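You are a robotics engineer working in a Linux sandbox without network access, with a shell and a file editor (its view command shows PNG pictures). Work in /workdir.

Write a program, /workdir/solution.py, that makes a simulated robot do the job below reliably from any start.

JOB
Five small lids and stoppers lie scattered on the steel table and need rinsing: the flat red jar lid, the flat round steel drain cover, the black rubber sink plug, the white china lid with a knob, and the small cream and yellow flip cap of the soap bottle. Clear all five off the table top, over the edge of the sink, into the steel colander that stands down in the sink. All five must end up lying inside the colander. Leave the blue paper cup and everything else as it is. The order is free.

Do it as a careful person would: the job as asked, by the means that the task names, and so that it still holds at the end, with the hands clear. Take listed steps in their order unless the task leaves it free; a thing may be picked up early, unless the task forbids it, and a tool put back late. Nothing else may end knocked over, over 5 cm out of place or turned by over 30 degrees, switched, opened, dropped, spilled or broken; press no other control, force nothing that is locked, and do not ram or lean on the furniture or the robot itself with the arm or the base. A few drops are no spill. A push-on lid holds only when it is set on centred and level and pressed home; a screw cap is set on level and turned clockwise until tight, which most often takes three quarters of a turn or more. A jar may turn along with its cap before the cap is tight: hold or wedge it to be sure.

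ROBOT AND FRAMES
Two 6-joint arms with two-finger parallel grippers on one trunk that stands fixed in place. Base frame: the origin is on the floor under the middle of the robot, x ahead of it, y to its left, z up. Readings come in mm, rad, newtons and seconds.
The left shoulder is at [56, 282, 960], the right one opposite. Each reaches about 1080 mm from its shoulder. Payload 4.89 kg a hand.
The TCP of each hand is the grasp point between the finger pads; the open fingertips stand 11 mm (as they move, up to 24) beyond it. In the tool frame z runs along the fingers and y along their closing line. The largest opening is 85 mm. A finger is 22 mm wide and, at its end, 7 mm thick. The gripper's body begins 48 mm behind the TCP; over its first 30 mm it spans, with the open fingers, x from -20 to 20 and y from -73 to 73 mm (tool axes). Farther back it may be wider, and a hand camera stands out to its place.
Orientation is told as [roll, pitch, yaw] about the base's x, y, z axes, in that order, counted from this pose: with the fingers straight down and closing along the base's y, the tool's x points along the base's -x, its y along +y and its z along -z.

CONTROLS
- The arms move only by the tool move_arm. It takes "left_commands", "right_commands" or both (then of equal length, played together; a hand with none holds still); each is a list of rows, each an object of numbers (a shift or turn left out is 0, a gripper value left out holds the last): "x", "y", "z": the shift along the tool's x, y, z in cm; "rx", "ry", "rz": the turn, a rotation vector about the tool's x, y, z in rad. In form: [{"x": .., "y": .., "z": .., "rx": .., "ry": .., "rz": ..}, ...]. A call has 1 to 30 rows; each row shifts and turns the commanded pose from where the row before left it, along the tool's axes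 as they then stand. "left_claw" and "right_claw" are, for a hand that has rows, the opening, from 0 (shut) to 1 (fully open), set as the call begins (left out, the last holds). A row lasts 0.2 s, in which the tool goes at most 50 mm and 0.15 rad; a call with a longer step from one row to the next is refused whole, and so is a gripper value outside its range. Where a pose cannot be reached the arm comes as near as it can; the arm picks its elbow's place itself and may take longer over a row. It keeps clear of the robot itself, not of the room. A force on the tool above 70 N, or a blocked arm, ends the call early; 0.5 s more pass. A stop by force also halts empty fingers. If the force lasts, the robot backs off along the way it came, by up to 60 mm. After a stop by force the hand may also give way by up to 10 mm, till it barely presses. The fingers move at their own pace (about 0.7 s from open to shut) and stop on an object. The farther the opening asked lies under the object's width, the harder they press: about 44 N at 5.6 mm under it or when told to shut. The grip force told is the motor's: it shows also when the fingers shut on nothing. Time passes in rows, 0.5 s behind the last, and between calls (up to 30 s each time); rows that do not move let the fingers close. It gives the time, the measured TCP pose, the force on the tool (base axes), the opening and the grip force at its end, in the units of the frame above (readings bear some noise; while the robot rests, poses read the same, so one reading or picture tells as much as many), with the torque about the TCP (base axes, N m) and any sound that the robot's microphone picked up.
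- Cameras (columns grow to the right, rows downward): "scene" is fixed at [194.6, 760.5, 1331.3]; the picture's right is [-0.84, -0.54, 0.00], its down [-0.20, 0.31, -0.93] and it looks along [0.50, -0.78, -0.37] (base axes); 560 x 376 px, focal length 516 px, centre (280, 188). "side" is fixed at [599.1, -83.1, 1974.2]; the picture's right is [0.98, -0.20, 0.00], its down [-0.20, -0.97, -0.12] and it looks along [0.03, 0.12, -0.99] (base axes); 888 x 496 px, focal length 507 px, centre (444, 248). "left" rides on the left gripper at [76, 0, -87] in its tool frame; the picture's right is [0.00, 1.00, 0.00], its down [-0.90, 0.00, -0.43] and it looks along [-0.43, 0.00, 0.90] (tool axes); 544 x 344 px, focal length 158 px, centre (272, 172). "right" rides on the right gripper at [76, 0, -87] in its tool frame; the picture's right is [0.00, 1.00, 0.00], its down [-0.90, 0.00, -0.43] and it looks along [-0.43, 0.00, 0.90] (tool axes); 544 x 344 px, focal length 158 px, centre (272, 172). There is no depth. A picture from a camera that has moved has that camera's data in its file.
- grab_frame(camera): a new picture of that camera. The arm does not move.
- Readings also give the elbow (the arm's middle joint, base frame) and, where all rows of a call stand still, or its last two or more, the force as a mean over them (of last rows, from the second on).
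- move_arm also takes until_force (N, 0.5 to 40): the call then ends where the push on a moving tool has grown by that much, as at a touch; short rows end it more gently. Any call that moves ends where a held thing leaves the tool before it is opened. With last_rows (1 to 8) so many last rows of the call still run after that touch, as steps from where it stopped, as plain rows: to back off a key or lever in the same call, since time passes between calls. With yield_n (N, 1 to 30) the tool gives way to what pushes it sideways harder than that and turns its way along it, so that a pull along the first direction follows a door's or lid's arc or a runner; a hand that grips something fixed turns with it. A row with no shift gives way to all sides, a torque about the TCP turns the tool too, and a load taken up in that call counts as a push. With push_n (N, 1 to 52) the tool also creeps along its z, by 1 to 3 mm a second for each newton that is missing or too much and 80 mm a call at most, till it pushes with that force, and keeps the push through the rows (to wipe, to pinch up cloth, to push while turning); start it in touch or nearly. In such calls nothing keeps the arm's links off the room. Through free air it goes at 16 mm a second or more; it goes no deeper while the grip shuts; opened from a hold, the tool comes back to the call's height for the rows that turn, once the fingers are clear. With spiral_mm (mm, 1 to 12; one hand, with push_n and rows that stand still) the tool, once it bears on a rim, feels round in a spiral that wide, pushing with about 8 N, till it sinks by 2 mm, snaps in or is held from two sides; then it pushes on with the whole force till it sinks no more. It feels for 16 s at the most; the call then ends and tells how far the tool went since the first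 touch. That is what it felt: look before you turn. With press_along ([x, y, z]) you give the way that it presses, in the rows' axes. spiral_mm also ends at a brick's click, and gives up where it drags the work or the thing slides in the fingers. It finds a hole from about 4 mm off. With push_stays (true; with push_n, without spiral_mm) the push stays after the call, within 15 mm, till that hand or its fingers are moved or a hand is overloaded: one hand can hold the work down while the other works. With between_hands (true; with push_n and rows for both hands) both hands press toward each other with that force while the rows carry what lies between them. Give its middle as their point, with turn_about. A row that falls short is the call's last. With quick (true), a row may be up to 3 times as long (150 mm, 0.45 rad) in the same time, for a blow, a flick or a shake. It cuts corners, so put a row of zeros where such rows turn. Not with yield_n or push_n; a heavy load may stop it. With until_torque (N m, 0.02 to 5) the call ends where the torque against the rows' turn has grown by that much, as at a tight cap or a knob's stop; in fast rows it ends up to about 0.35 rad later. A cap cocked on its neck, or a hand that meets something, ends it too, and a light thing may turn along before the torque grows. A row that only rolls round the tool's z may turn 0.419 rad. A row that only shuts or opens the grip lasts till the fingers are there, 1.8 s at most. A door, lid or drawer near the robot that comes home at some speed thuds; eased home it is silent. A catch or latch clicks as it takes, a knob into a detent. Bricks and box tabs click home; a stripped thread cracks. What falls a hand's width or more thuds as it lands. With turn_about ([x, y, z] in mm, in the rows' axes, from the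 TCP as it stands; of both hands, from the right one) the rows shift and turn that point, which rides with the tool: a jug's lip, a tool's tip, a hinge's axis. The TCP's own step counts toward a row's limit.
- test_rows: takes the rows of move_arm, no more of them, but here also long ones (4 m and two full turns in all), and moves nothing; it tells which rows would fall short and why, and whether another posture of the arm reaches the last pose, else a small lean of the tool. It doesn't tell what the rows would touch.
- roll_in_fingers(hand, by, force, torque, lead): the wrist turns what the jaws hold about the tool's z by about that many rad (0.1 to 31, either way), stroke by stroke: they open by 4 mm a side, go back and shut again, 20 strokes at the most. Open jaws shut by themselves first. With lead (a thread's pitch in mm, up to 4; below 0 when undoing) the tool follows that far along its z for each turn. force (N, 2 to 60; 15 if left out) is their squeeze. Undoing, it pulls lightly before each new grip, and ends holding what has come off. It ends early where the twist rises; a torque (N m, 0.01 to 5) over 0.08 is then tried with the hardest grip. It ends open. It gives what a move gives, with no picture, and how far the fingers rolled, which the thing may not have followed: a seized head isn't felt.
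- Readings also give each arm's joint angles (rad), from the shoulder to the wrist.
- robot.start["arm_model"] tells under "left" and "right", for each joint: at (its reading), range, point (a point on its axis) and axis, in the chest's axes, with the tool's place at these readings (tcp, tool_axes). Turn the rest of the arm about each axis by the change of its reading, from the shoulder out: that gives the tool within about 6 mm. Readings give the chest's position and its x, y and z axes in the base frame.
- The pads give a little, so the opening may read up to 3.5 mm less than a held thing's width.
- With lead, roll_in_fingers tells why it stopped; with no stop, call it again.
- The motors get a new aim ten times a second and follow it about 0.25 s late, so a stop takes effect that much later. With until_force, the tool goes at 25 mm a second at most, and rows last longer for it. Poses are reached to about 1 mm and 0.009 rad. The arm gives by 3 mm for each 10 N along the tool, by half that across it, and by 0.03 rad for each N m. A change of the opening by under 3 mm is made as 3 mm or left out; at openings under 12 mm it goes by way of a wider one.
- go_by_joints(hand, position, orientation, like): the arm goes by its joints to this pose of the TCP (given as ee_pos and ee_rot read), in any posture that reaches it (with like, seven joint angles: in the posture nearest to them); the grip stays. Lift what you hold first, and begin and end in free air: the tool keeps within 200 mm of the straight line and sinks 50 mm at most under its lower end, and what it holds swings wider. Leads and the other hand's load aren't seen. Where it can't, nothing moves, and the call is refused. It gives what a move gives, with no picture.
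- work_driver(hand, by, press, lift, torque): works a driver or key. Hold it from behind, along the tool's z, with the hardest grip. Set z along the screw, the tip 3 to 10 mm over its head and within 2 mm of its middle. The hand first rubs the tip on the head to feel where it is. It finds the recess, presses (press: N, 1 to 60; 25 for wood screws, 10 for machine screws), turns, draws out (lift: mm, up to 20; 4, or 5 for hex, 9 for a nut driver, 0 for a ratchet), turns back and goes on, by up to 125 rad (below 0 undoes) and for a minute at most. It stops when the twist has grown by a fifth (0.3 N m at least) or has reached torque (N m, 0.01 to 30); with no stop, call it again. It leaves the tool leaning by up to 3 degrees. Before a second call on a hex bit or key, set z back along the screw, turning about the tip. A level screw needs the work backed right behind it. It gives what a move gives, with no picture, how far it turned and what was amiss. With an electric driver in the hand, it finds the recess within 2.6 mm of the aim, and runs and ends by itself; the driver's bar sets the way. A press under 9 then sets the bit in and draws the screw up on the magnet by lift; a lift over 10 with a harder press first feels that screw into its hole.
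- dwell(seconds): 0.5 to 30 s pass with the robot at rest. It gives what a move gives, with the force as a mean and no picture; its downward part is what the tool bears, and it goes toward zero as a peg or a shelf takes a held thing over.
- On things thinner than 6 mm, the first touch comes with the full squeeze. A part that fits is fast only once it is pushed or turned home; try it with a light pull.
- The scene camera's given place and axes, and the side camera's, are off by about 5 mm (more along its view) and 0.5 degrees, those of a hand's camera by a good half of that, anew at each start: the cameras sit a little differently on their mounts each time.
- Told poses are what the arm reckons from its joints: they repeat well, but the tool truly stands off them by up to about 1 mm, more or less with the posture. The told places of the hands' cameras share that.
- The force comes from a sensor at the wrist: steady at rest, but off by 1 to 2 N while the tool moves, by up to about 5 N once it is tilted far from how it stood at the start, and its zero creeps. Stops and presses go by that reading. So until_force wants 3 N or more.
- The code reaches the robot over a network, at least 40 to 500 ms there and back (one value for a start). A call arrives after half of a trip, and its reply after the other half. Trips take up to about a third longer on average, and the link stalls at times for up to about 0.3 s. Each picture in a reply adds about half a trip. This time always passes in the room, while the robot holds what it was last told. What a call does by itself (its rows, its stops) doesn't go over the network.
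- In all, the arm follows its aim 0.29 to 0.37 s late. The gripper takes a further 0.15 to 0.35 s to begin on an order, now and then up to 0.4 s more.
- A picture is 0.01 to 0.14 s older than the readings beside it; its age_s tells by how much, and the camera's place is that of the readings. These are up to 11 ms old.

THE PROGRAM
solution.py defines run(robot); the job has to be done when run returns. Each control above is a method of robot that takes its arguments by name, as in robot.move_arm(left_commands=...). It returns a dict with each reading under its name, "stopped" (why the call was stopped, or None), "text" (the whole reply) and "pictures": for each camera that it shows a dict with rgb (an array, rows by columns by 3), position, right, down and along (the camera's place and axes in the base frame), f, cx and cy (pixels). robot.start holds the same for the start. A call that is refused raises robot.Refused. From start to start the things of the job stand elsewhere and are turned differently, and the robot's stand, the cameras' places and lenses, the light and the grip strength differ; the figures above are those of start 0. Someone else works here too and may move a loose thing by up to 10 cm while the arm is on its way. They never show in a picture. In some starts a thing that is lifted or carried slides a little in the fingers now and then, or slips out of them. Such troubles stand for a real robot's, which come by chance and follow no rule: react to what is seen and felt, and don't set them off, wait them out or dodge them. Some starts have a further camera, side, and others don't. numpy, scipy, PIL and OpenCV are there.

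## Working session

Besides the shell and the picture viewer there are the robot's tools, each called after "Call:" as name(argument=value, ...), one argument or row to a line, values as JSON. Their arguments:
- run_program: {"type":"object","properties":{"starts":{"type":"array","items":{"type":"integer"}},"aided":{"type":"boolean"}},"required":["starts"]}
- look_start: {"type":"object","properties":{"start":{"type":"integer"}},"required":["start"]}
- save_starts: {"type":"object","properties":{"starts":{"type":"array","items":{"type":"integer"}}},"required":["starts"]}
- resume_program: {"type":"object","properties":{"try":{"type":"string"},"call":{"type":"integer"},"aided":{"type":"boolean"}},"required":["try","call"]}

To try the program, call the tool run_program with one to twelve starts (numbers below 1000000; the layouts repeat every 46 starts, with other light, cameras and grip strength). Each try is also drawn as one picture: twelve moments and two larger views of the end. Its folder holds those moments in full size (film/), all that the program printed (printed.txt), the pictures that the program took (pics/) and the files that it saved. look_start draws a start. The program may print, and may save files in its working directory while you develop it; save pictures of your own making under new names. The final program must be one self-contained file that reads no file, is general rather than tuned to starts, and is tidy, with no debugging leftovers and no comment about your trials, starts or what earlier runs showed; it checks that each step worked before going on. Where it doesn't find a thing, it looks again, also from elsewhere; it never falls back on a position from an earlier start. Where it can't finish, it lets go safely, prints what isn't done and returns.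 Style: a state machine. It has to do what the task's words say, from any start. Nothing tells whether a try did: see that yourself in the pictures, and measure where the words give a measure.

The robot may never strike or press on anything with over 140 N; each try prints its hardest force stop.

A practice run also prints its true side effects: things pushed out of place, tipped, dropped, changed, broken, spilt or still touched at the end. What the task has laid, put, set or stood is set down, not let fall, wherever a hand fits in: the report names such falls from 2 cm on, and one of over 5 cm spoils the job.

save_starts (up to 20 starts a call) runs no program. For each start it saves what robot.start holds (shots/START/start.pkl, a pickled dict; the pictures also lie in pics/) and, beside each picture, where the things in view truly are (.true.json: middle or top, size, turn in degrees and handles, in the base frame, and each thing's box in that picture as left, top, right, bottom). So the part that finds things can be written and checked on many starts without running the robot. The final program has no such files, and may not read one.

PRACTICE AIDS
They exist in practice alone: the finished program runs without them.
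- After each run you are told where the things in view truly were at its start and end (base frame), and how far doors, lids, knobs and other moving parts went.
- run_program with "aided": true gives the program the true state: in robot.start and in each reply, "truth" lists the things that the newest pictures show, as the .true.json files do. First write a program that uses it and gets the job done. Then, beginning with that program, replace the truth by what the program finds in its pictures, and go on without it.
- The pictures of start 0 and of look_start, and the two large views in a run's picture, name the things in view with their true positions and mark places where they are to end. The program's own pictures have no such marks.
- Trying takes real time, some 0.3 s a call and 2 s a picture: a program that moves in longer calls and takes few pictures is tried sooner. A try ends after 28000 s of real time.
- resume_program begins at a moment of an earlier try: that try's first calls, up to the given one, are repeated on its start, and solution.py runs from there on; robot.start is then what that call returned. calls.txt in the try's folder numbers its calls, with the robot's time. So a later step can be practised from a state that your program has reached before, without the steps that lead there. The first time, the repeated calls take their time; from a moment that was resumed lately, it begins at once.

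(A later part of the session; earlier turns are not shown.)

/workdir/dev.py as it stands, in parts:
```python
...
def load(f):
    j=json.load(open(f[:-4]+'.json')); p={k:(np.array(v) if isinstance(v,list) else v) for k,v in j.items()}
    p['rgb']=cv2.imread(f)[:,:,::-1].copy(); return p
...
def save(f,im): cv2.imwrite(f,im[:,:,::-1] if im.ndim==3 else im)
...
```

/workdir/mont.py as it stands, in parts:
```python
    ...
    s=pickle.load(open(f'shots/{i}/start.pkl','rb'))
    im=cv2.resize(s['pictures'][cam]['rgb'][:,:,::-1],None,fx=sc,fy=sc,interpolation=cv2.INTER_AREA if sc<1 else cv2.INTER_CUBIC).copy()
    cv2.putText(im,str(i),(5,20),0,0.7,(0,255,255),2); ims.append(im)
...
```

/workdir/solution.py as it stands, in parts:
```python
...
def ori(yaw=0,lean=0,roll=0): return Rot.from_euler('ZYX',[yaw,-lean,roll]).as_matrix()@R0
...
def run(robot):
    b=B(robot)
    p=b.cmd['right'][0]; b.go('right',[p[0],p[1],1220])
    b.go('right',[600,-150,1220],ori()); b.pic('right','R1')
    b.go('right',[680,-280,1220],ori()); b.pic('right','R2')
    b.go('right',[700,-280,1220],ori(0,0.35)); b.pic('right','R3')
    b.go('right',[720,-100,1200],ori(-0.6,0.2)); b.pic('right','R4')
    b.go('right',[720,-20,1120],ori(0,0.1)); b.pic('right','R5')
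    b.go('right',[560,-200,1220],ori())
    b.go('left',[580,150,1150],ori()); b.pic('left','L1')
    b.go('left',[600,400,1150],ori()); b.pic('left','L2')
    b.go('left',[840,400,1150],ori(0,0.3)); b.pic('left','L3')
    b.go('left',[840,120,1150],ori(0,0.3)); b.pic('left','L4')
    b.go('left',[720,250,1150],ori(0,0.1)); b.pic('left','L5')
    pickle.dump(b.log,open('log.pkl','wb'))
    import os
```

Call:
run_program(
  starts=[1,2,3,4,5,6],
  aided=true,
)

```text
start 1: the program ran to its end; ended at 21 s after 22 calls; force stops 0; side effects: none; picture: runs/004_start1/film.png
truly, at the start (base frame, mm): sink plug middle [804.0, 190.0, 918.0], turned -105.0 degrees; colander middle [837.0, -194.0, 775.0], turned -27.0 degrees; sugar bowl lid middle [569.0, 246.0, 922.0], turned -1.0 degrees; soap bottle cap middle [963.0, 100.0, 918.0], turned -90.0 degrees; red jar lid middle [703.0, 130.0, 907.0], turned -90.0 degrees; steel drain cover middle [1005.0, 185.0, 907.0], turned 81.0 degrees
truly, at the end (base frame, mm): sink plug middle [804.0, 190.0, 918.0], turned -105.0 degrees; colander middle [837.0, -194.0, 775.0], turned -27.0 degrees; sugar bowl lid middle [569.0, 246.0, 922.0], turned -1.0 degrees; soap bottle cap middle [963.0, 100.0, 918.0], turned -90.0 degrees; red jar lid middle [703.0, 130.0, 907.0], turned -90.0 degrees; steel drain cover middle [1005.0, 185.0, 907.0], turned 81.0 degrees; paper cup middle [903.0, 430.0, 947.0], turned -90.0 degrees; soap bottle flip lid middle [963.0, 64.0, 927.0], turned to 152.0 degrees (shut 0.0, open 165.0); tap spout middle [982.0, -264.0, 1200.0], turned to 0.0 degrees (shut 0.0, open 140.0)
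truly, parts that move: tap spout turns from 0 (shut) to 140 (open) degrees: 0 at the start, 0 to 0 on the way, 0 at the end; tap lever turns from 0 (shut) to 42 (open) degrees: 0 at the start, 0 to 0 on the way, 0 at the end; tap temperature knob turns from 0 (shut) to 90 (open) degrees: -0 at the start, -0 to -0 on the way, -0 at the end; soap bottle flip lid turns from 0 (shut) to 165 (open) degrees: 152 at the start, 152 to 152 on the way, 152 at the end

start 2: the program ran to its end; ended at 22 s after 22 calls; force stops 0; side effects: none; picture: runs/004_start2/film.png
truly, at the start (base frame, mm): sink plug middle [719.0, 266.0, 918.0], turned -29.0 degrees; colander middle [805.0, -185.0, 775.0], turned 177.0 degrees; sugar bowl lid middle [592.0, 334.0, 922.0], turned 178.0 degrees; soap bottle cap middle [838.0, 100.0, 918.0], turned -90.0 degrees; red jar lid middle [578.0, 130.0, 907.0], turned -90.0 degrees; steel drain cover middle [856.0, 187.0, 907.0], turned -78.0 degrees; paper cup middle [778.0, 430.0, 947.0], turned -90.0 degrees; soap bottle flip lid middle [838.0, 64.0, 927.0], turned to 152.0 degrees (shut 0.0, open 165.0); dish soap bottle middle [674.0, -495.0, 1029.0], turned 60.0 degrees
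truly, at the end (base frame, mm): sink plug middle [719.0, 266.0, 918.0], turned -29.0 degrees; colander middle [805.0, -185.0, 775.0], turned 177.0 degrees; sugar bowl lid middle [592.0, 334.0, 922.0], turned 178.0 degrees; soap bottle cap middle [838.0, 100.0, 918.0], turned -90.0 degrees; red jar lid middle [578.0, 130.0, 907.0], turned -90.0 degrees; steel drain cover middle [856.0, 187.0, 907.0], turned -78.0 degrees; paper cup middle [778.0, 430.0, 947.0], turned -90.0 degrees; soap bottle flip lid middle [838.0, 64.0, 927.0], turned to 152.0 degrees (shut 0.0, open 165.0); dish soap bottle middle [674.0, -495.0, 1029.0], turned 60.0 degrees; tap spout middle [982.0, -264.0, 1200.0], turned to 0.0 degrees (shut 0.0, open 140.0)
truly, parts that move: soap bottle flip lid turns from 0 (shut) to 165 (open) degrees: 152 at the start, 152 to 152 on the way, 152 at the end; tap spout turns from 0 (shut) to 140 (open) degrees: 0 at the start, 0 to 0 on the way, 0 at the end; tap lever turns from 0 (shut) to 42 (open) degrees: 0 at the start, 0 to 0 on the way, 0 at the end; tap temperature knob turns from 0 (shut) to 90 (open) degrees: -0 at the start, -0 to -0 on the way, -0 at the end

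start 3: the program ran to its end; ended at 28 s after 22 calls; force stops 0; side effects: none; picture: runs/004_start3/film.png
truly, at the start (base frame, mm): sink plug middle [1052.0, 246.0, 918.0], turned 42.0 degrees; colander middle [866.0, -266.0, 775.0], turned -79.0 degrees; sugar bowl lid middle [571.0, 394.0, 922.0], turned -119.0 degrees; soap bottle cap middle [947.0, 50.0, 918.0], turned -90.0 degrees; red jar lid middle [687.0, 80.0, 907.0], turned -90.0 degrees; steel drain cover middle [849.0, 247.0, 907.0], turned -76.0 degrees; paper cup middle [887.0, 380.0, 947.0], turned -90.0 degrees
truly, at the end (base frame, mm): sink plug middle [1052.0, 246.0, 918.0], turned 42.0 degrees; colander middle [866.0, -266.0, 775.0], turned -79.0 degrees; sugar bowl lid middle [571.0, 394.0, 922.0], turned -119.0 degrees; soap bottle cap middle [947.0, 50.0, 918.0], turned -90.0 degrees; red jar lid middle [687.0, 80.0, 907.0], turned -90.0 degrees; steel drain cover middle [849.0, 247.0, 907.0], turned -76.0 degrees; paper cup middle [887.0, 380.0, 947.0], turned -90.0 degrees; soap bottle flip lid middle [947.0, 14.0, 927.0], turned to 152.0 degrees (shut 0.0, open 165.0); tap spout middle [982.0, -314.0, 1200.0], turned to 0.0 degrees (shut 0.0, open 140.0)
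truly, parts that move: tap spout turns from 0 (shut) to 140 (open) degrees: 0 at the start, 0 to 0 on the way, 0 at the end; tap lever turns from 0 (shut) to 42 (open) degrees: 0 at the start, 0 to 0 on the way, 0 at the end; tap temperature knob turns from 0 (shut) to 90 (open) degrees: -0 at the start, -0 to -0 on the way, -0 at the end; soap bottle flip lid turns from 0 (shut) to 165 (open) degrees: 152 at the start, 152 to 152 on the way, 152 at the end

start 4: the program ran to its end; ended at 22 s after 22 calls; force stops 0; side effects: none; picture: runs/004_start4/film.png
truly, at the start (base frame, mm): sink plug middle [641.0, 268.0, 918.0], turned 28.0 degrees; colander middle [816.0, -215.0, 775.0], turned -149.0 degrees; sugar bowl lid middle [710.0, 473.0, 922.0], turned -19.0 degrees; soap bottle cap middle [956.0, 100.0, 918.0], turned -90.0 degrees; red jar lid middle [696.0, 130.0, 907.0], turned -90.0 degrees; steel drain cover middle [899.0, 141.0, 907.0], turned 100.0 degrees; paper cup middle [896.0, 430.0, 947.0], turned -90.0 degrees
truly, at the end (base frame, mm): sink plug middle [641.0, 268.0, 918.0], turned 28.0 degrees; colander middle [816.0, -215.0, 775.0], turned -149.0 degrees; sugar bowl lid middle [710.0, 473.0, 922.0], turned -19.0 degrees; soap bottle cap middle [956.0, 100.0, 918.0], turned -90.0 degrees; red jar lid middle [696.0, 130.0, 907.0], turned -90.0 degrees; steel drain cover middle [899.0, 141.0, 907.0], turned 100.0 degrees; paper cup middle [896.0, 430.0, 947.0], turned -90.0 degrees; soap bottle flip lid middle [956.0, 64.0, 927.0], turned to 152.0 degrees (shut 0.0, open 165.0); dish soap bottle middle [609.0, -516.0, 1029.0], turned -163.0 degrees; tap spout middle [982.0, -264.0, 1200.0], turned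 to 0.0 degrees (shut 0.0, open 140.0)
truly, parts that move: tap spout turns from 0 (shut) to 140 (open) degrees: 0 at the start, 0 to 0 on the way, 0 at the end; tap lever turns from 0 (shut) to 42 (open) degrees: 0 at the start, 0 to 0 on the way, 0 at the end; tap temperature knob turns from 0 (shut) to 90 (open) degrees: -0 at the start, -0 to -0 on the way, -0 at the end; soap bottle flip lid turns from 0 (shut) to 165 (open) degrees: 152 at the start, 152 to 152 on the way, 152 at the end

start 5: the program ran to its end; ended at 26 s after 22 calls; force stops 0; side effects: none; picture: runs/004_start5/film.png
truly, at the start (base frame, mm): sink plug middle [990.0, 281.0, 918.0], turned 127.0 degrees; colander middle [832.0, -275.0, 775.0], turned -175.0 degrees; sugar bowl lid middle [669.0, 488.0, 922.0], turned -160.0 degrees; soap bottle cap middle [865.0, 100.0, 918.0], turned -90.0 degrees; red jar lid middle [605.0, 130.0, 907.0], turned -90.0 degrees; steel drain cover middle [653.0, 49.0, 907.0], turned 105.0 degrees; paper cup middle [805.0, 430.0, 947.0], turned -90.0 degrees; soap bottle flip lid middle [865.0, 64.0, 927.0], turned to 152.0 degrees (shut 0.0, open 165.0)
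truly, at the end (base frame, mm): sink plug middle [990.0, 281.0, 918.0], turned 127.0 degrees; colander middle [832.0, -275.0, 775.0], turned -175.0 degrees; sugar bowl lid middle [669.0, 488.0, 922.0], turned -160.0 degrees; soap bottle cap middle [865.0, 100.0, 918.0], turned -90.0 degrees; red jar lid middle [605.0, 130.0, 907.0], turned -90.0 degrees; steel drain cover middle [653.0, 49.0, 907.0], turned 105.0 degrees; paper cup middle [805.0, 430.0, 947.0], turned -90.0 degrees; soap bottle flip lid middle [865.0, 64.0, 927.0], turned to 152.0 degrees (shut 0.0, open 165.0); dish soap bottle middle [696.0, -484.0, 1029.0], turned 88.0 degrees
truly, parts that move: soap bottle flip lid turns from 0 (shut) to 165 (open) degrees: 152 at the start, 152 to 152 on the way, 152 at the end; tap spout turns from 0 (shut) to 140 (open) degrees: 0 at the start, 0 to 0 on the way, 0 at the end; tap lever turns from 0 (shut) to 42 (open) degrees: 0 at the start, 0 to 0 on the way, 0 at the end; tap temperature knob turns from 0 (shut) to 90 (open) degrees: -0 at the start, -0 to -0 on the way, -0 at the end

start 6: the program ran to its end; ended at 21 s after 22 calls; force stops 0; side effects: none; picture: runs/004_start6/film.png
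truly, at the start (base frame, mm): sink plug middle [874.0, 186.0, 918.0], turned -165.0 degrees; colander middle [740.0, -378.0, 775.0], turned 31.0 degrees; sugar bowl lid middle [611.0, 220.0, 922.0], turned -139.0 degrees; soap bottle cap middle [804.0, 0.0, 918.0], turned -90.0 degrees; red jar lid middle [544.0, 30.0, 907.0], turned -90.0 degrees; steel drain cover middle [587.0, -82.0, 907.0], turned 5.0 degrees; paper cup middle [744.0, 330.0, 947.0], turned -90.0 degrees; tap spout middle [932.0, -364.0, 1200.0], turned to 0.0 degrees (shut 0.0, open 140.0); dish soap bottle middle [594.0, -592.0, 1029.0], turned -86.0 degrees; soap bottle flip lid middle [804.0, -36.0, 927.0], turned to 152.0 degrees (shut 0.0, open 165.0); tap lever middle [947.0, -355.0, 1003.0], turned to 0.0 degrees (shut 0.0, open 42.0); tap temperature knob middle [958.0, -403.0, 1003.0], turned to -0.0 degrees (shut 0.0, open 90.0)
truly, at the end (base frame, mm): sink plug middle [874.0, 186.0, 918.0], turned -165.0 degrees; colander middle [740.0, -378.0, 775.0], turned 31.0 degrees; sugar bowl lid middle [611.0, 220.0, 922.0], turned -139.0 degrees; soap bottle cap middle [804.0, 0.0, 918.0], turned -90.0 degrees; red jar lid middle [544.0, 30.0, 907.0], turned -90.0 degrees; steel drain cover middle [587.0, -82.0, 907.0], turned 5.0 degrees; paper cup middle [744.0, 330.0, 947.0], turned -90.0 degrees; soap bottle flip lid middle [804.0, -36.0, 927.0], turned to 152.0 degrees (shut 0.0, open 165.0); tap spout middle [932.0, -364.0, 1200.0], turned to 0.0 degrees (shut 0.0, open 140.0); dish brush middle [990.0, 530.0, 924.0], turned -90.0 degrees; dish soap bottle middle [594.0, -592.0, 1029.0], turned -86.0 degrees
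truly, parts that move: tap spout turns from 0 (shut) to 140 (open) degrees: 0 at the start, 0 to 0 on the way, 0 at the end; soap bottle flip lid turns from 0 (shut) to 165 (open) degrees: 152 at the start, 152 to 152 on the way, 152 at the end; tap lever turns from 0 (shut) to 42 (open) degrees: 0 at the start, 0 to 0 on the way, 0 at the end; tap temperature knob turns from 0 (shut) to 90 (open) degrees: -0 at the start, -0 to -0 on the way, -0 at the end
```

```bash
cd /workdir; python3 - <<'E'
from dev import *
ims=[]
for i in range(1,7):
    log=pickle.load(open(f'runs/004_start{i}/log.pkl','rb'))
    th={}
    for tag,r in log:
        for t in r.get('truth',[]): th[t['name']]=t
    print(i,{n:t['centre'] for n,t in th.items() if n in('dish soap bottle','sponge','dish brush','sink overflow tube','tap spout')})
    if i in (1,3):
      for tag,r in log:
        if tag[0] in 'RL':
            im=list(r['pictures'].values())[0]['rgb'].copy(); cv2.putText(im,f'{i}{tag}',(5,20),0,0.6,(255,255,0),2); ims.append(im)
print(list(th))
save('tmp/a.png',np.vstack([np.hstack(ims[i:i+3]) for i in range(0,15,3)]))
E
```

```text
1 {'tap spout': [982.0, -264.0, 1200.0], 'sponge': [962.0, -474.0, 920.0], 'dish brush': [1040.0, 630.0, 924.0]}
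2 {'dish soap bottle': [674.0, -495.0, 1029.0], 'tap spout': [982.0, -264.0, 1200.0], 'sponge': [962.0, -474.0, 920.0], 'dish brush': [1040.0, 630.0, 924.0]}
3 {'tap spout': [982.0, -314.0, 1200.0], 'dish soap bottle': [772.0, -556.0, 1029.0], 'dish brush': [1040.0, 580.0, 924.0]}
4 {'tap spout': [982.0, -264.0, 1200.0], 'dish soap bottle': [609.0, -516.0, 1029.0], 'sponge': [962.0, -474.0, 920.0], 'dish brush': [1040.0, 630.0, 924.0]}
5 {'dish soap bottle': [696.0, -484.0, 1029.0], 'tap spout': [1032.0, -264.0, 1200.0], 'dish brush': [1090.0, 630.0, 924.0]}
6 {'tap spout': [932.0, -364.0, 1200.0], 'dish soap bottle': [594.0, -592.0, 1029.0], 'sink overflow tube': [1027.0, -343.0, 971.0], 'dish brush': [990.0, 530.0, 924.0]}
['sink plug', 'colander', 'sugar bowl lid', 'soap bottle cap', 'red jar lid', 'steel drain cover', 'paper cup', 'tap spout', 'dish soap bottle', 'soap bottle flip lid', 'tap lever', 'tap temperature knob', 'sink overflow tube', 'dish brush']
```

View /workdir/tmp/a.png

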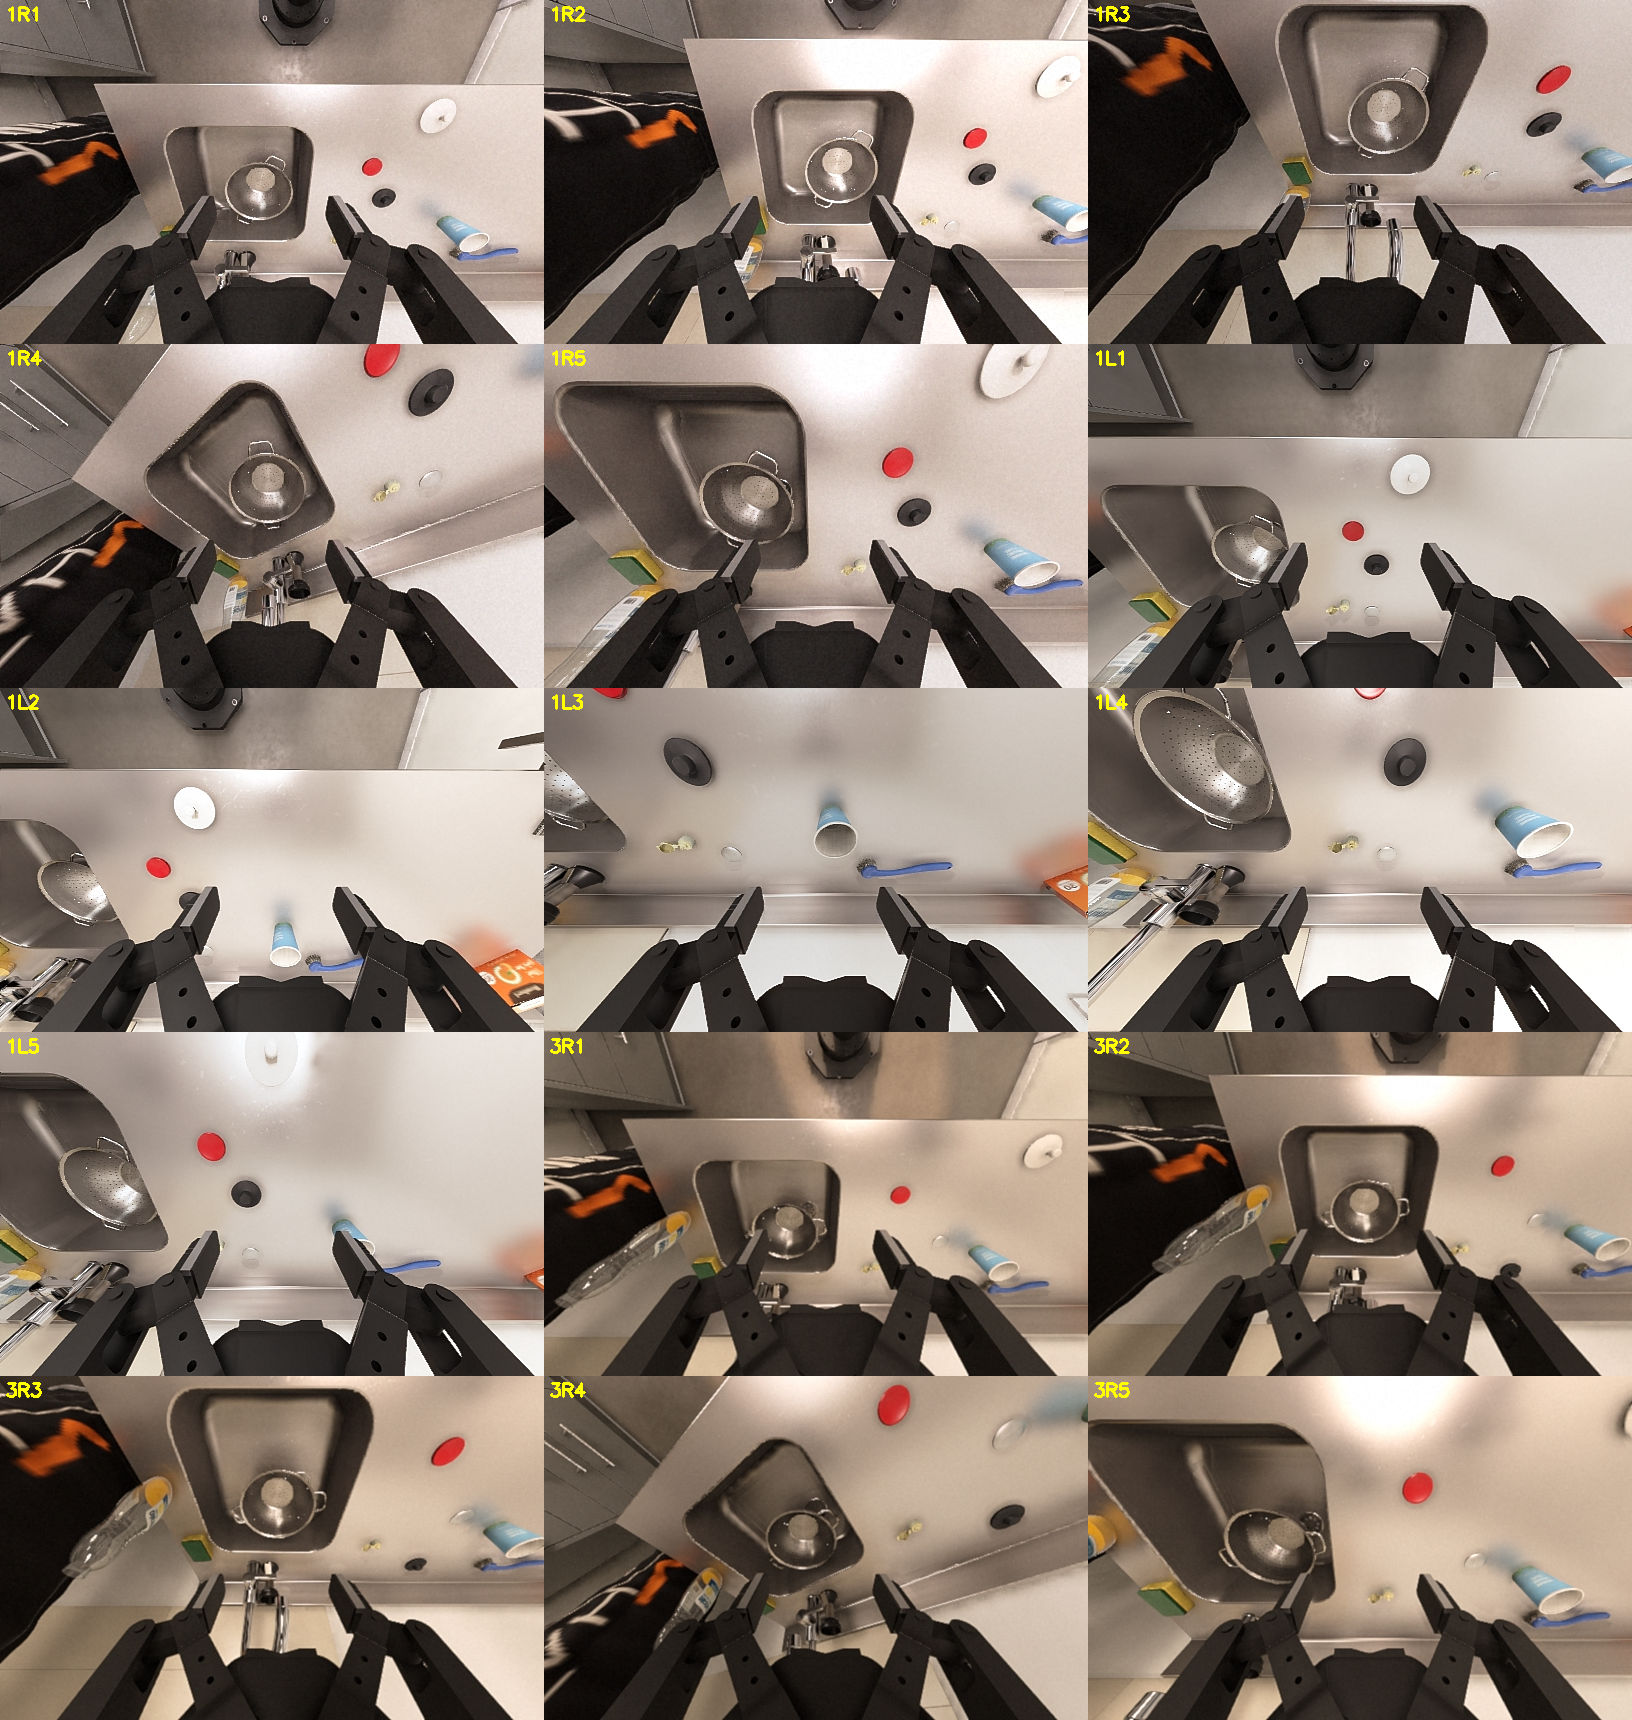

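```bash
cd /workdir; python3 - <<'E'
s=open('solution.py').read()
s=s.replace("[580,150,1150]","[580,130,1120]").replace("[600,400,1150]","[600,400,1120]").replace("[840,400,1150],ori(0,0.3)","[860,380,1100],ori(0,0.2)").replace("[840,120,1150],ori(0,0.3)","[860,100,1100],ori(0,0.25)").replace("[720,250,1150]","[720,250,1120]")
open('solution.py','w').write(s)
E
```

```text
(no output)
```

Call:
run_program(
  starts=[7,8,9,10,11,12,13,14,15,16,17,18],
  aided=true,
)

```text
start 7: the program ran to its end; ended at 22 s after 22 calls; force stops 0; side effects: none; picture: runs/005_start7/film.png
truly, at the start (base frame, mm): sink plug middle [626.0, 201.0, 918.0], turned 107.0 degrees; colander middle [781.0, -376.0, 775.0], turned -98.0 degrees; sugar bowl lid middle [509.0, 128.0, 922.0], turned 136.0 degrees; soap bottle cap middle [775.0, 0.0, 918.0], turned -90.0 degrees; red jar lid middle [515.0, 30.0, 907.0], turned -90.0 degrees; steel drain cover middle [543.0, -86.0, 907.0], turned -103.0 degrees; soap bottle flip lid middle [775.0, -36.0, 927.0], turned to 152.0 degrees (shut 0.0, open 165.0); dish soap bottle middle [562.0, -577.0, 1029.0], turned -83.0 degrees; tap spout middle [932.0, -364.0, 1200.0], turned to 0.0 degrees (shut 0.0, open 140.0); paper cup middle [715.0, 330.0, 947.0], turned -90.0 degrees; tap lever middle [947.0, -355.0, 1003.0], turned to 0.0 degrees (shut 0.0, open 42.0)
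truly, at the end (base frame, mm): sink plug middle [626.0, 201.0, 918.0], turned 107.0 degrees; colander middle [781.0, -376.0, 775.0], turned -98.0 degrees; sugar bowl lid middle [509.0, 128.0, 922.0], turned 136.0 degrees; soap bottle cap middle [775.0, 0.0, 918.0], turned -90.0 degrees; red jar lid middle [515.0, 30.0, 907.0], turned -90.0 degrees; steel drain cover middle [543.0, -86.0, 907.0], turned -103.0 degrees; paper cup middle [715.0, 330.0, 947.0], turned -90.0 degrees; soap bottle flip lid middle [775.0, -36.0, 927.0], turned to 152.0 degrees (shut 0.0, open 165.0); tap spout middle [932.0, -364.0, 1200.0], turned to 0.0 degrees (shut 0.0, open 140.0); dish brush middle [990.0, 530.0, 924.0], turned -90.0 degrees; dish soap bottle middle [562.0, -577.0, 1029.0], turned -83.0 degrees
truly, parts that move: soap bottle flip lid turns from 0 (shut) to 165 (open) degrees: 152 at the start, 152 to 152 on the way, 152 at the end; tap spout turns from 0 (shut) to 140 (open) degrees: 0 at the start, 0 to 0 on the way, 0 at the end; tap lever turns from 0 (shut) to 42 (open) degrees: 0 at the start, 0 to 0 on the way, 0 at the end; tap temperature knob turns from 0 (shut) to 90 (open) degrees: -0 at the start, -0 to -0 on the way, -0 at the end

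start 8: the program ran to its end; ended at 26 s after 22 calls; force stops 0; side effects: none; picture: runs/005_start8/film.png
truly, at the start (base frame, mm): sink plug middle [757.0, 265.0, 918.0], turned 15.0 degrees; colander middle [758.0, -369.0, 775.0], turned 178.0 degrees; sugar bowl lid middle [653.0, 387.0, 922.0], turned -84.0 degrees; soap bottle cap middle [907.0, 0.0, 918.0], turned -90.0 degrees; red jar lid middle [647.0, 30.0, 907.0], turned -90.0 degrees; steel drain cover middle [525.0, -33.0, 907.0], turned 144.0 degrees; paper cup middle [847.0, 330.0, 947.0], turned -90.0 degrees; tap spout middle [932.0, -364.0, 1200.0], turned to 0.0 degrees (shut 0.0, open 140.0); soap bottle flip lid middle [907.0, -36.0, 927.0], turned to 152.0 degrees (shut 0.0, open 165.0); tap lever middle [947.0, -355.0, 1003.0], turned to 0.0 degrees (shut 0.0, open 42.0); dish soap bottle middle [624.0, -603.0, 1029.0], turned 36.0 degrees
truly, at the end (base frame, mm): sink plug middle [757.0, 265.0, 918.0], turned 15.0 degrees; colander middle [758.0, -369.0, 775.0], turned 178.0 degrees; sugar bowl lid middle [653.0, 387.0, 922.0], turned -84.0 degrees; soap bottle cap middle [907.0, 0.0, 918.0], turned -90.0 degrees; red jar lid middle [647.0, 30.0, 907.0], turned -90.0 degrees; steel drain cover middle [525.0, -33.0, 907.0], turned 144.0 degrees; paper cup middle [847.0, 330.0, 947.0], turned -90.0 degrees; soap bottle flip lid middle [907.0, -36.0, 927.0], turned to 152.0 degrees (shut 0.0, open 165.0); tap spout middle [932.0, -364.0, 1200.0], turned to 0.0 degrees (shut 0.0, open 140.0); dish brush middle [990.0, 530.0, 924.0], turned -90.0 degrees
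truly, parts that move: tap spout turns from 0 (shut) to 140 (open) degrees: 0 at the start, 0 to 0 on the way, 0 at the end; soap bottle flip lid turns from 0 (shut) to 165 (open) degrees: 152 at the start, 152 to 152 on the way, 152 at the end; tap lever turns from 0 (shut) to 42 (open) degrees: 0 at the start, 0 to 0 on the way, 0 at the end; tap temperature knob turns from 0 (shut) to 90 (open) degrees: -0 at the start, -0 to -0 on the way, -0 at the end

start 9: the program ran to its end; ended at 27 s after 22 calls; force stops 0; side effects: none; picture: runs/005_start9/film.png
truly, at the start (base frame, mm): sink plug middle [963.0, 292.0, 918.0], turned 126.0 degrees; colander middle [769.0, -269.0, 775.0], turned -152.0 degrees; sugar bowl lid middle [620.0, 226.0, 922.0], turned -106.0 degrees; soap bottle cap middle [851.0, 100.0, 918.0], turned -90.0 degrees; red jar lid middle [591.0, 130.0, 907.0], turned -90.0 degrees; steel drain cover middle [549.0, -12.0, 907.0], turned -34.0 degrees; dish soap bottle middle [642.0, -492.0, 1029.0], turned -55.0 degrees; soap bottle flip lid middle [851.0, 64.0, 927.0], turned to 152.0 degrees (shut 0.0, open 165.0); paper cup middle [791.0, 430.0, 947.0], turned -90.0 degrees
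truly, at the end (base frame, mm): sink plug middle [963.0, 292.0, 918.0], turned 126.0 degrees; colander middle [769.0, -269.0, 775.0], turned -152.0 degrees; sugar bowl lid middle [620.0, 226.0, 922.0], turned -106.0 degrees; soap bottle cap middle [851.0, 100.0, 918.0], turned -90.0 degrees; red jar lid middle [591.0, 130.0, 907.0], turned -90.0 degrees; steel drain cover middle [549.0, -12.0, 907.0], turned -34.0 degrees; paper cup middle [791.0, 430.0, 947.0], turned -90.0 degrees; soap bottle flip lid middle [851.0, 64.0, 927.0], turned to 152.0 degrees (shut 0.0, open 165.0); dish soap bottle middle [642.0, -492.0, 1029.0], turned -55.0 degrees; tap spout middle [982.0, -264.0, 1200.0], turned to 0.0 degrees (shut 0.0, open 140.0)
truly, parts that move: soap bottle flip lid turns from 0 (shut) to 165 (open) degrees: 152 at the start, 152 to 152 on the way, 152 at the end; tap spout turns from 0 (shut) to 140 (open) degrees: 0 at the start, 0 to 0 on the way, 0 at the end; tap lever turns from 0 (shut) to 42 (open) degrees: 0 at the start, 0 to 0 on the way, 0 at the end; tap temperature knob turns from 0 (shut) to 90 (open) degrees: -0 at the start, -0 to -0 on the way, -0 at the end

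start 10: the program ran to its end; ended at 30 s after 22 calls; force stops 0; side effects: none; picture: runs/005_start10/film.png
truly, at the start (base frame, mm): sink plug middle [553.0, 330.0, 918.0], turned -39.0 degrees; colander middle [846.0, -248.0, 775.0], turned -77.0 degrees; sugar bowl lid middle [776.0, 251.0, 922.0], turned 94.0 degrees; soap bottle cap middle [861.0, 50.0, 918.0], turned -90.0 degrees; red jar lid middle [601.0, 80.0, 907.0], turned -90.0 degrees; steel drain cover middle [644.0, -30.0, 907.0], turned 99.0 degrees; paper cup middle [801.0, 380.0, 947.0], turned -90.0 degrees; dish soap bottle middle [544.0, -538.0, 1029.0], turned -58.0 degrees; soap bottle flip lid middle [861.0, 14.0, 927.0], turned to 152.0 degrees (shut 0.0, open 165.0)
truly, at the end (base frame, mm): sink plug middle [553.0, 330.0, 918.0], turned -39.0 degrees; colander middle [846.0, -248.0, 775.0], turned -77.0 degrees; sugar bowl lid middle [776.0, 251.0, 922.0], turned 94.0 degrees; soap bottle cap middle [861.0, 50.0, 918.0], turned -90.0 degrees; red jar lid middle [601.0, 80.0, 907.0], turned -90.0 degrees; steel drain cover middle [644.0, -30.0, 907.0], turned 99.0 degrees; paper cup middle [801.0, 380.0, 947.0], turned -90.0 degrees; soap bottle flip lid middle [861.0, 14.0, 927.0], turned to 152.0 degrees (shut 0.0, open 165.0); dish soap bottle middle [544.0, -538.0, 1029.0], turned -58.0 degrees; tap spout middle [982.0, -314.0, 1200.0], turned to 0.0 degrees (shut 0.0, open 140.0)
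truly, parts that move: soap bottle flip lid turns from 0 (shut) to 165 (open) degrees: 152 at the start, 152 to 152 on the way, 152 at the end; tap spout turns from 0 (shut) to 140 (open) degrees: 0 at the start, 0 to 0 on the way, 0 at the end; tap lever turns from 0 (shut) to 42 (open) degrees: 0 at the start, 0 to 0 on the way, 0 at the end; tap temperature knob turns from 0 (shut) to 90 (open) degrees: -0 at the start, -0 to -0 on the way, -0 at the end

start 11: the program ran to its end; ended at 29 s after 22 calls; force stops 0; side effects: none; picture: runs/005_start11/film.png
truly, at the start (base frame, mm): sink plug middle [733.0, 71.0, 918.0], turned -85.0 degrees; colander middle [855.0, -302.0, 775.0], turned 158.0 degrees; sugar bowl lid middle [706.0, 316.0, 922.0], turned -74.0 degrees; soap bottle cap middle [877.0, 0.0, 918.0], turned -90.0 degrees; red jar lid middle [617.0, 30.0, 907.0], turned -90.0 degrees; steel drain cover middle [969.0, -36.0, 907.0], turned -3.0 degrees; paper cup middle [817.0, 330.0, 947.0], turned -90.0 degrees
truly, at the end (base frame, mm): sink plug middle [733.0, 71.0, 918.0], turned -85.0 degrees; colander middle [855.0, -302.0, 775.0], turned 158.0 degrees; sugar bowl lid middle [706.0, 316.0, 922.0], turned -74.0 degrees; soap bottle cap middle [877.0, 0.0, 918.0], turned -90.0 degrees; red jar lid middle [617.0, 30.0, 907.0], turned -90.0 degrees; steel drain cover middle [969.0, -36.0, 907.0], turned -3.0 degrees; paper cup middle [817.0, 330.0, 947.0], turned -90.0 degrees; soap bottle flip lid middle [877.0, -36.0, 927.0], turned to 152.0 degrees (shut 0.0, open 165.0)
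truly, parts that move: soap bottle flip lid turns from 0 (shut) to 165 (open) degrees: 152 at the start, 152 to 152 on the way, 152 at the end; tap spout turns from 0 (shut) to 140 (open) degrees: 0 at the start, 0 to 0 on the way, 0 at the end; tap lever turns from 0 (shut) to 42 (open) degrees: 0 at the start, 0 to 0 on the way, 0 at the end; tap temperature knob turns from 0 (shut) to 90 (open) degrees: -0 at the start, -0 to -0 on the way, -0 at the end

start 12: the program ran to its end; ended at 25 s after 22 calls; force stops 0; side effects: none; picture: runs/005_start12/film.png
truly, at the start (base frame, mm): sink plug middle [892.0, 223.0, 918.0], turned 3.0 degrees; colander middle [776.0, -292.0, 775.0], turned -53.0 degrees; sugar bowl lid middle [690.0, 68.0, 922.0], turned -137.0 degrees; soap bottle cap middle [819.0, 50.0, 918.0], turned -90.0 degrees; red jar lid middle [559.0, 80.0, 907.0], turned -90.0 degrees; steel drain cover middle [706.0, 188.0, 907.0], turned 98.0 degrees; paper cup middle [759.0, 380.0, 947.0], turned -90.0 degrees
truly, at the end (base frame, mm): sink plug middle [892.0, 223.0, 918.0], turned 3.0 degrees; colander middle [776.0, -292.0, 775.0], turned -53.0 degrees; sugar bowl lid middle [690.0, 68.0, 922.0], turned -137.0 degrees; soap bottle cap middle [819.0, 50.0, 918.0], turned -90.0 degrees; red jar lid middle [559.0, 80.0, 907.0], turned -90.0 degrees; steel drain cover middle [706.0, 188.0, 907.0], turned 98.0 degrees; paper cup middle [759.0, 380.0, 947.0], turned -90.0 degrees; soap bottle flip lid middle [819.0, 14.0, 927.0], turned to 152.0 degrees (shut 0.0, open 165.0); dish soap bottle middle [639.0, -527.0, 1029.0], turned 22.0 degrees; tap spout middle [982.0, -314.0, 1200.0], turned to 0.0 degrees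 (shut 0.0, open 140.0)
truly, parts that move: soap bottle flip lid turns from 0 (shut) to 165 (open) degrees: 152 at the start, 152 to 152 on the way, 152 at the end; tap spout turns from 0 (shut) to 140 (open) degrees: 0 at the start, 0 to 0 on the way, 0 at the end; tap lever turns from 0 (shut) to 42 (open) degrees: 0 at the start, 0 to 0 on the way, 0 at the end; tap temperature knob turns from 0 (shut) to 90 (open) degrees: -0 at the start, -0 to -0 on the way, -0 at the end

start 13: the program ran to its end; ended at 27 s after 22 calls; force stops 0; side effects: none; picture: runs/005_start13/film.png
truly, at the start (base frame, mm): sink plug middle [772.0, 125.0, 918.0], turned 77.0 degrees; colander middle [880.0, -317.0, 775.0], turned 161.0 degrees; sugar bowl lid middle [671.0, 171.0, 922.0], turned -93.0 degrees; soap bottle cap middle [859.0, 50.0, 918.0], turned -90.0 degrees; red jar lid middle [599.0, 80.0, 907.0], turned -90.0 degrees; steel drain cover middle [922.0, 152.0, 907.0], turned 169.0 degrees; dish soap bottle middle [599.0, -335.0, 1029.0], turned 123.0 degrees; paper cup middle [799.0, 380.0, 947.0], turned -90.0 degrees
truly, at the end (base frame, mm): sink plug middle [772.0, 125.0, 918.0], turned 77.0 degrees; colander middle [880.0, -317.0, 775.0], turned 161.0 degrees; sugar bowl lid middle [671.0, 171.0, 922.0], turned -93.0 degrees; soap bottle cap middle [859.0, 50.0, 918.0], turned -90.0 degrees; red jar lid middle [599.0, 80.0, 907.0], turned -90.0 degrees; steel drain cover middle [922.0, 152.0, 907.0], turned 169.0 degrees; paper cup middle [799.0, 380.0, 947.0], turned -90.0 degrees; dish soap bottle middle [599.0, -335.0, 1029.0], turned 123.0 degrees; soap bottle flip lid middle [859.0, 14.0, 927.0], turned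 to 152.0 degrees (shut 0.0, open 165.0)
truly, parts that move: soap bottle flip lid turns from 0 (shut) to 165 (open) degrees: 152 at the start, 152 to 152 on the way, 152 at the end; tap spout turns from 0 (shut) to 140 (open) degrees: 0 at the start, 0 to 0 on the way, 0 at the end; tap lever turns from 0 (shut) to 42 (open) degrees: 0 at the start, 0 to 0 on the way, 0 at the end; tap temperature knob turns from 0 (shut) to 90 (open) degrees: -0 at the start, -0 to -0 on the way, -0 at the end

start 14: the program ran to its end; ended at 27 s after 22 calls; force stops 0; side effects: none; picture: runs/005_start14/film.png
truly, at the start (base frame, mm): sink plug middle [791.0, 174.0, 918.0], turned -67.0 degrees; colander middle [763.0, -312.0, 775.0], turned 30.0 degrees; sugar bowl lid middle [570.0, 299.0, 922.0], turned 2.0 degrees; soap bottle cap middle [824.0, 0.0, 918.0], turned -90.0 degrees; red jar lid middle [564.0, 30.0, 907.0], turned -90.0 degrees; steel drain cover middle [894.0, 99.0, 907.0], turned 34.0 degrees; paper cup middle [764.0, 330.0, 947.0], turned -90.0 degrees; dish soap bottle middle [582.0, -564.0, 1029.0], turned 123.0 degrees; soap bottle flip lid middle [824.0, -36.0, 927.0], turned to 152.0 degrees (shut 0.0, open 165.0)
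truly, at the end (base frame, mm): sink plug middle [791.0, 174.0, 918.0], turned -67.0 degrees; colander middle [763.0, -312.0, 775.0], turned 30.0 degrees; sugar bowl lid middle [570.0, 299.0, 922.0], turned 2.0 degrees; soap bottle cap middle [824.0, 0.0, 918.0], turned -90.0 degrees; red jar lid middle [564.0, 30.0, 907.0], turned -90.0 degrees; steel drain cover middle [894.0, 99.0, 907.0], turned 34.0 degrees; paper cup middle [764.0, 330.0, 947.0], turned -90.0 degrees; soap bottle flip lid middle [824.0, -36.0, 927.0], turned to 152.0 degrees (shut 0.0, open 165.0); dish soap bottle middle [582.0, -564.0, 1029.0], turned 123.0 degrees
truly, parts that move: soap bottle flip lid turns from 0 (shut) to 165 (open) degrees: 152 at the start, 152 to 152 on the way, 152 at the end; tap spout turns from 0 (shut) to 140 (open) degrees: 0 at the start, 0 to 0 on the way, 0 at the end; tap lever turns from 0 (shut) to 42 (open) degrees: 0 at the start, 0 to 0 on the way, 0 at the end; tap temperature knob turns from 0 (shut) to 90 (open) degrees: -0 at the start, -0 to -0 on the way, -0 at the end

start 15: the program ran to its end; ended at 24 s after 22 calls; force stops 0; side effects: none; picture: runs/005_start15/film.png
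truly, at the start (base frame, mm): sink plug middle [846.0, 298.0, 918.0], turned 135.0 degrees; colander middle [791.0, -265.0, 775.0], turned -136.0 degrees; sugar bowl lid middle [513.0, 205.0, 922.0], turned 98.0 degrees; soap bottle cap middle [783.0, 50.0, 918.0], turned -90.0 degrees; red jar lid middle [523.0, 80.0, 907.0], turned -90.0 degrees; steel drain cover middle [679.0, 95.0, 907.0], turned -51.0 degrees; paper cup middle [723.0, 380.0, 947.0], turned -90.0 degrees; soap bottle flip lid middle [783.0, 14.0, 927.0], turned to 152.0 degrees (shut 0.0, open 165.0); tap spout middle [932.0, -314.0, 1200.0], turned to 0.0 degrees (shut 0.0, open 140.0)
truly, at the end (base frame, mm): sink plug middle [846.0, 298.0, 918.0], turned 135.0 degrees; colander middle [791.0, -265.0, 775.0], turned -136.0 degrees; sugar bowl lid middle [513.0, 205.0, 922.0], turned 98.0 degrees; soap bottle cap middle [783.0, 50.0, 918.0], turned -90.0 degrees; red jar lid middle [523.0, 80.0, 907.0], turned -90.0 degrees; steel drain cover middle [679.0, 95.0, 907.0], turned -51.0 degrees; paper cup middle [723.0, 380.0, 947.0], turned -90.0 degrees; soap bottle flip lid middle [783.0, 14.0, 927.0], turned to 152.0 degrees (shut 0.0, open 165.0); tap spout middle [932.0, -314.0, 1200.0], turned to 0.0 degrees (shut 0.0, open 140.0); dish soap bottle middle [730.0, -544.0, 1029.0], turned 85.0 degrees; dish brush middle [990.0, 580.0, 924.0], turned -90.0 degrees
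truly, parts that move: soap bottle flip lid turns from 0 (shut) to 165 (open) degrees: 152 at the start, 152 to 152 on the way, 152 at the end; tap spout turns from 0 (shut) to 140 (open) degrees: 0 at the start, 0 to 0 on the way, 0 at the end; tap lever turns from 0 (shut) to 42 (open) degrees: 0 at the start, 0 to 0 on the way, 0 at the end; tap temperature knob turns from 0 (shut) to 90 (open) degrees: -0 at the start, -0 to -0 on the way, -0 at the end

start 16: the program ran to its end; ended at 22 s after 22 calls; force stops 0; side effects: none; picture: runs/005_start16/film.png
truly, at the start (base frame, mm): sink plug middle [859.0, -86.0, 918.0], turned -89.0 degrees; colander middle [825.0, -316.0, 775.0], turned 44.0 degrees; sugar bowl lid middle [655.0, 205.0, 922.0], turned 39.0 degrees; soap bottle cap middle [942.0, 0.0, 918.0], turned -90.0 degrees; red jar lid middle [682.0, 30.0, 907.0], turned -90.0 degrees; steel drain cover middle [962.0, 97.0, 907.0], turned 0.0 degrees; paper cup middle [882.0, 330.0, 947.0], turned -90.0 degrees; dish soap bottle middle [763.0, -598.0, 1029.0], turned 115.0 degrees
truly, at the end (base frame, mm): sink plug middle [859.0, -86.0, 918.0], turned -89.0 degrees; colander middle [825.0, -316.0, 775.0], turned 44.0 degrees; sugar bowl lid middle [655.0, 205.0, 922.0], turned 39.0 degrees; soap bottle cap middle [942.0, 0.0, 918.0], turned -90.0 degrees; red jar lid middle [682.0, 30.0, 907.0], turned -90.0 degrees; steel drain cover middle [962.0, 97.0, 907.0], turned 0.0 degrees; paper cup middle [882.0, 330.0, 947.0], turned -90.0 degrees; soap bottle flip lid middle [942.0, -36.0, 927.0], turned to 152.0 degrees (shut 0.0, open 165.0)
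truly, parts that move: tap spout turns from 0 (shut) to 140 (open) degrees: 0 at the start, 0 to 0 on the way, 0 at the end; tap lever turns from 0 (shut) to 42 (open) degrees: 0 at the start, 0 to 0 on the way, 0 at the end; tap temperature knob turns from 0 (shut) to 90 (open) degrees: -0 at the start, -0 to -0 on the way, -0 at the end; soap bottle flip lid turns from 0 (shut) to 165 (open) degrees: 152 at the start, 152 to 152 on the way, 152 at the end

start 17: the program ran to its end; ended at 23 s after 22 calls; force stops 0; side effects: none; picture: runs/005_start17/film.png
truly, at the start (base frame, mm): sink plug middle [886.0, -30.0, 918.0], turned 111.0 degrees; colander middle [809.0, -278.0, 775.0], turned 122.0 degrees; sugar bowl lid middle [534.0, 105.0, 922.0], turned -86.0 degrees; soap bottle cap middle [938.0, 50.0, 918.0], turned -90.0 degrees; red jar lid middle [678.0, 80.0, 907.0], turned -90.0 degrees; steel drain cover middle [766.0, -19.0, 907.0], turned 9.0 degrees; dish soap bottle middle [686.0, -522.0, 1029.0], turned -33.0 degrees; tap spout middle [982.0, -314.0, 1200.0], turned to 0.0 degrees (shut 0.0, open 140.0); tap lever middle [997.0, -305.0, 1003.0], turned to 0.0 degrees (shut 0.0, open 42.0); tap temperature knob middle [1008.0, -353.0, 1003.0], turned to -0.0 degrees (shut 0.0, open 90.0)
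truly, at the end (base frame, mm): sink plug middle [886.0, -30.0, 918.0], turned 111.0 degrees; colander middle [809.0, -278.0, 775.0], turned 122.0 degrees; sugar bowl lid middle [534.0, 105.0, 922.0], turned -86.0 degrees; soap bottle cap middle [938.0, 50.0, 918.0], turned -90.0 degrees; red jar lid middle [678.0, 80.0, 907.0], turned -90.0 degrees; steel drain cover middle [766.0, -19.0, 907.0], turned 9.0 degrees; paper cup middle [878.0, 380.0, 947.0], turned -90.0 degrees; soap bottle flip lid middle [938.0, 14.0, 927.0], turned to 152.0 degrees (shut 0.0, open 165.0); dish soap bottle middle [686.0, -522.0, 1029.0], turned -33.0 degrees; tap spout middle [982.0, -314.0, 1200.0], turned to 0.0 degrees (shut 0.0, open 140.0)
truly, parts that move: tap spout turns from 0 (shut) to 140 (open) degrees: 0 at the start, 0 to 0 on the way, 0 at the end; tap lever turns from 0 (shut) to 42 (open) degrees: 0 at the start, 0 to 0 on the way, 0 at the end; tap temperature knob turns from 0 (shut) to 90 (open) degrees: -0 at the start, -0 to -0 on the way, -0 at the end; soap bottle flip lid turns from 0 (shut) to 165 (open) degrees: 152 at the start, 152 to 152 on the way, 152 at the end

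start 18: the program ran to its end; ended at 32 s after 22 calls; force stops 0; side effects: none; picture: runs/005_start18/film.png
truly, at the start (base frame, mm): sink plug middle [630.0, 234.0, 918.0], turned 19.0 degrees; colander middle [778.0, -315.0, 775.0], turned 12.0 degrees; sugar bowl lid middle [519.0, 393.0, 922.0], turned -144.0 degrees; soap bottle cap middle [739.0, 50.0, 918.0], turned -90.0 degrees; red jar lid middle [479.0, 80.0, 907.0], turned -90.0 degrees; steel drain cover middle [477.0, -23.0, 907.0], turned 143.0 degrees; paper cup middle [679.0, 380.0, 947.0], turned -90.0 degrees; dish soap bottle middle [510.0, -482.0, 1029.0], turned -143.0 degrees; soap bottle flip lid middle [739.0, 14.0, 927.0], turned to 152.0 degrees (shut 0.0, open 165.0)
truly, at the end (base frame, mm): sink plug middle [630.0, 234.0, 918.0], turned 19.0 degrees; colander middle [778.0, -315.0, 775.0], turned 12.0 degrees; sugar bowl lid middle [519.0, 393.0, 922.0], turned -144.0 degrees; soap bottle cap middle [739.0, 50.0, 918.0], turned -90.0 degrees; red jar lid middle [479.0, 80.0, 907.0], turned -90.0 degrees; steel drain cover middle [477.0, -23.0, 907.0], turned 143.0 degrees; paper cup middle [679.0, 380.0, 947.0], turned -90.0 degrees; soap bottle flip lid middle [739.0, 14.0, 927.0], turned to 152.0 degrees (shut 0.0, open 165.0); dish soap bottle middle [510.0, -482.0, 1029.0], turned -143.0 degrees; tap spout middle [932.0, -314.0, 1200.0], turned to 0.0 degrees (shut 0.0, open 140.0); dish brush middle [990.0, 580.0, 924.0], turned -90.0 degrees
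truly, parts that move: soap bottle flip lid turns from 0 (shut) to 165 (open) degrees: 152 at the start, 152 to 152 on the way, 152 at the end; tap spout turns from 0 (shut) to 140 (open) degrees: 0 at the start, 0 to 0 on the way, 0 at the end; tap lever turns from 0 (shut) to 42 (open) degrees: 0 at the start, 0 to 0 on the way, 0 at the end; tap temperature knob turns from 0 (shut) to 90 (open) degrees: -0 at the start, -0 to -0 on the way, -0 at the end
```

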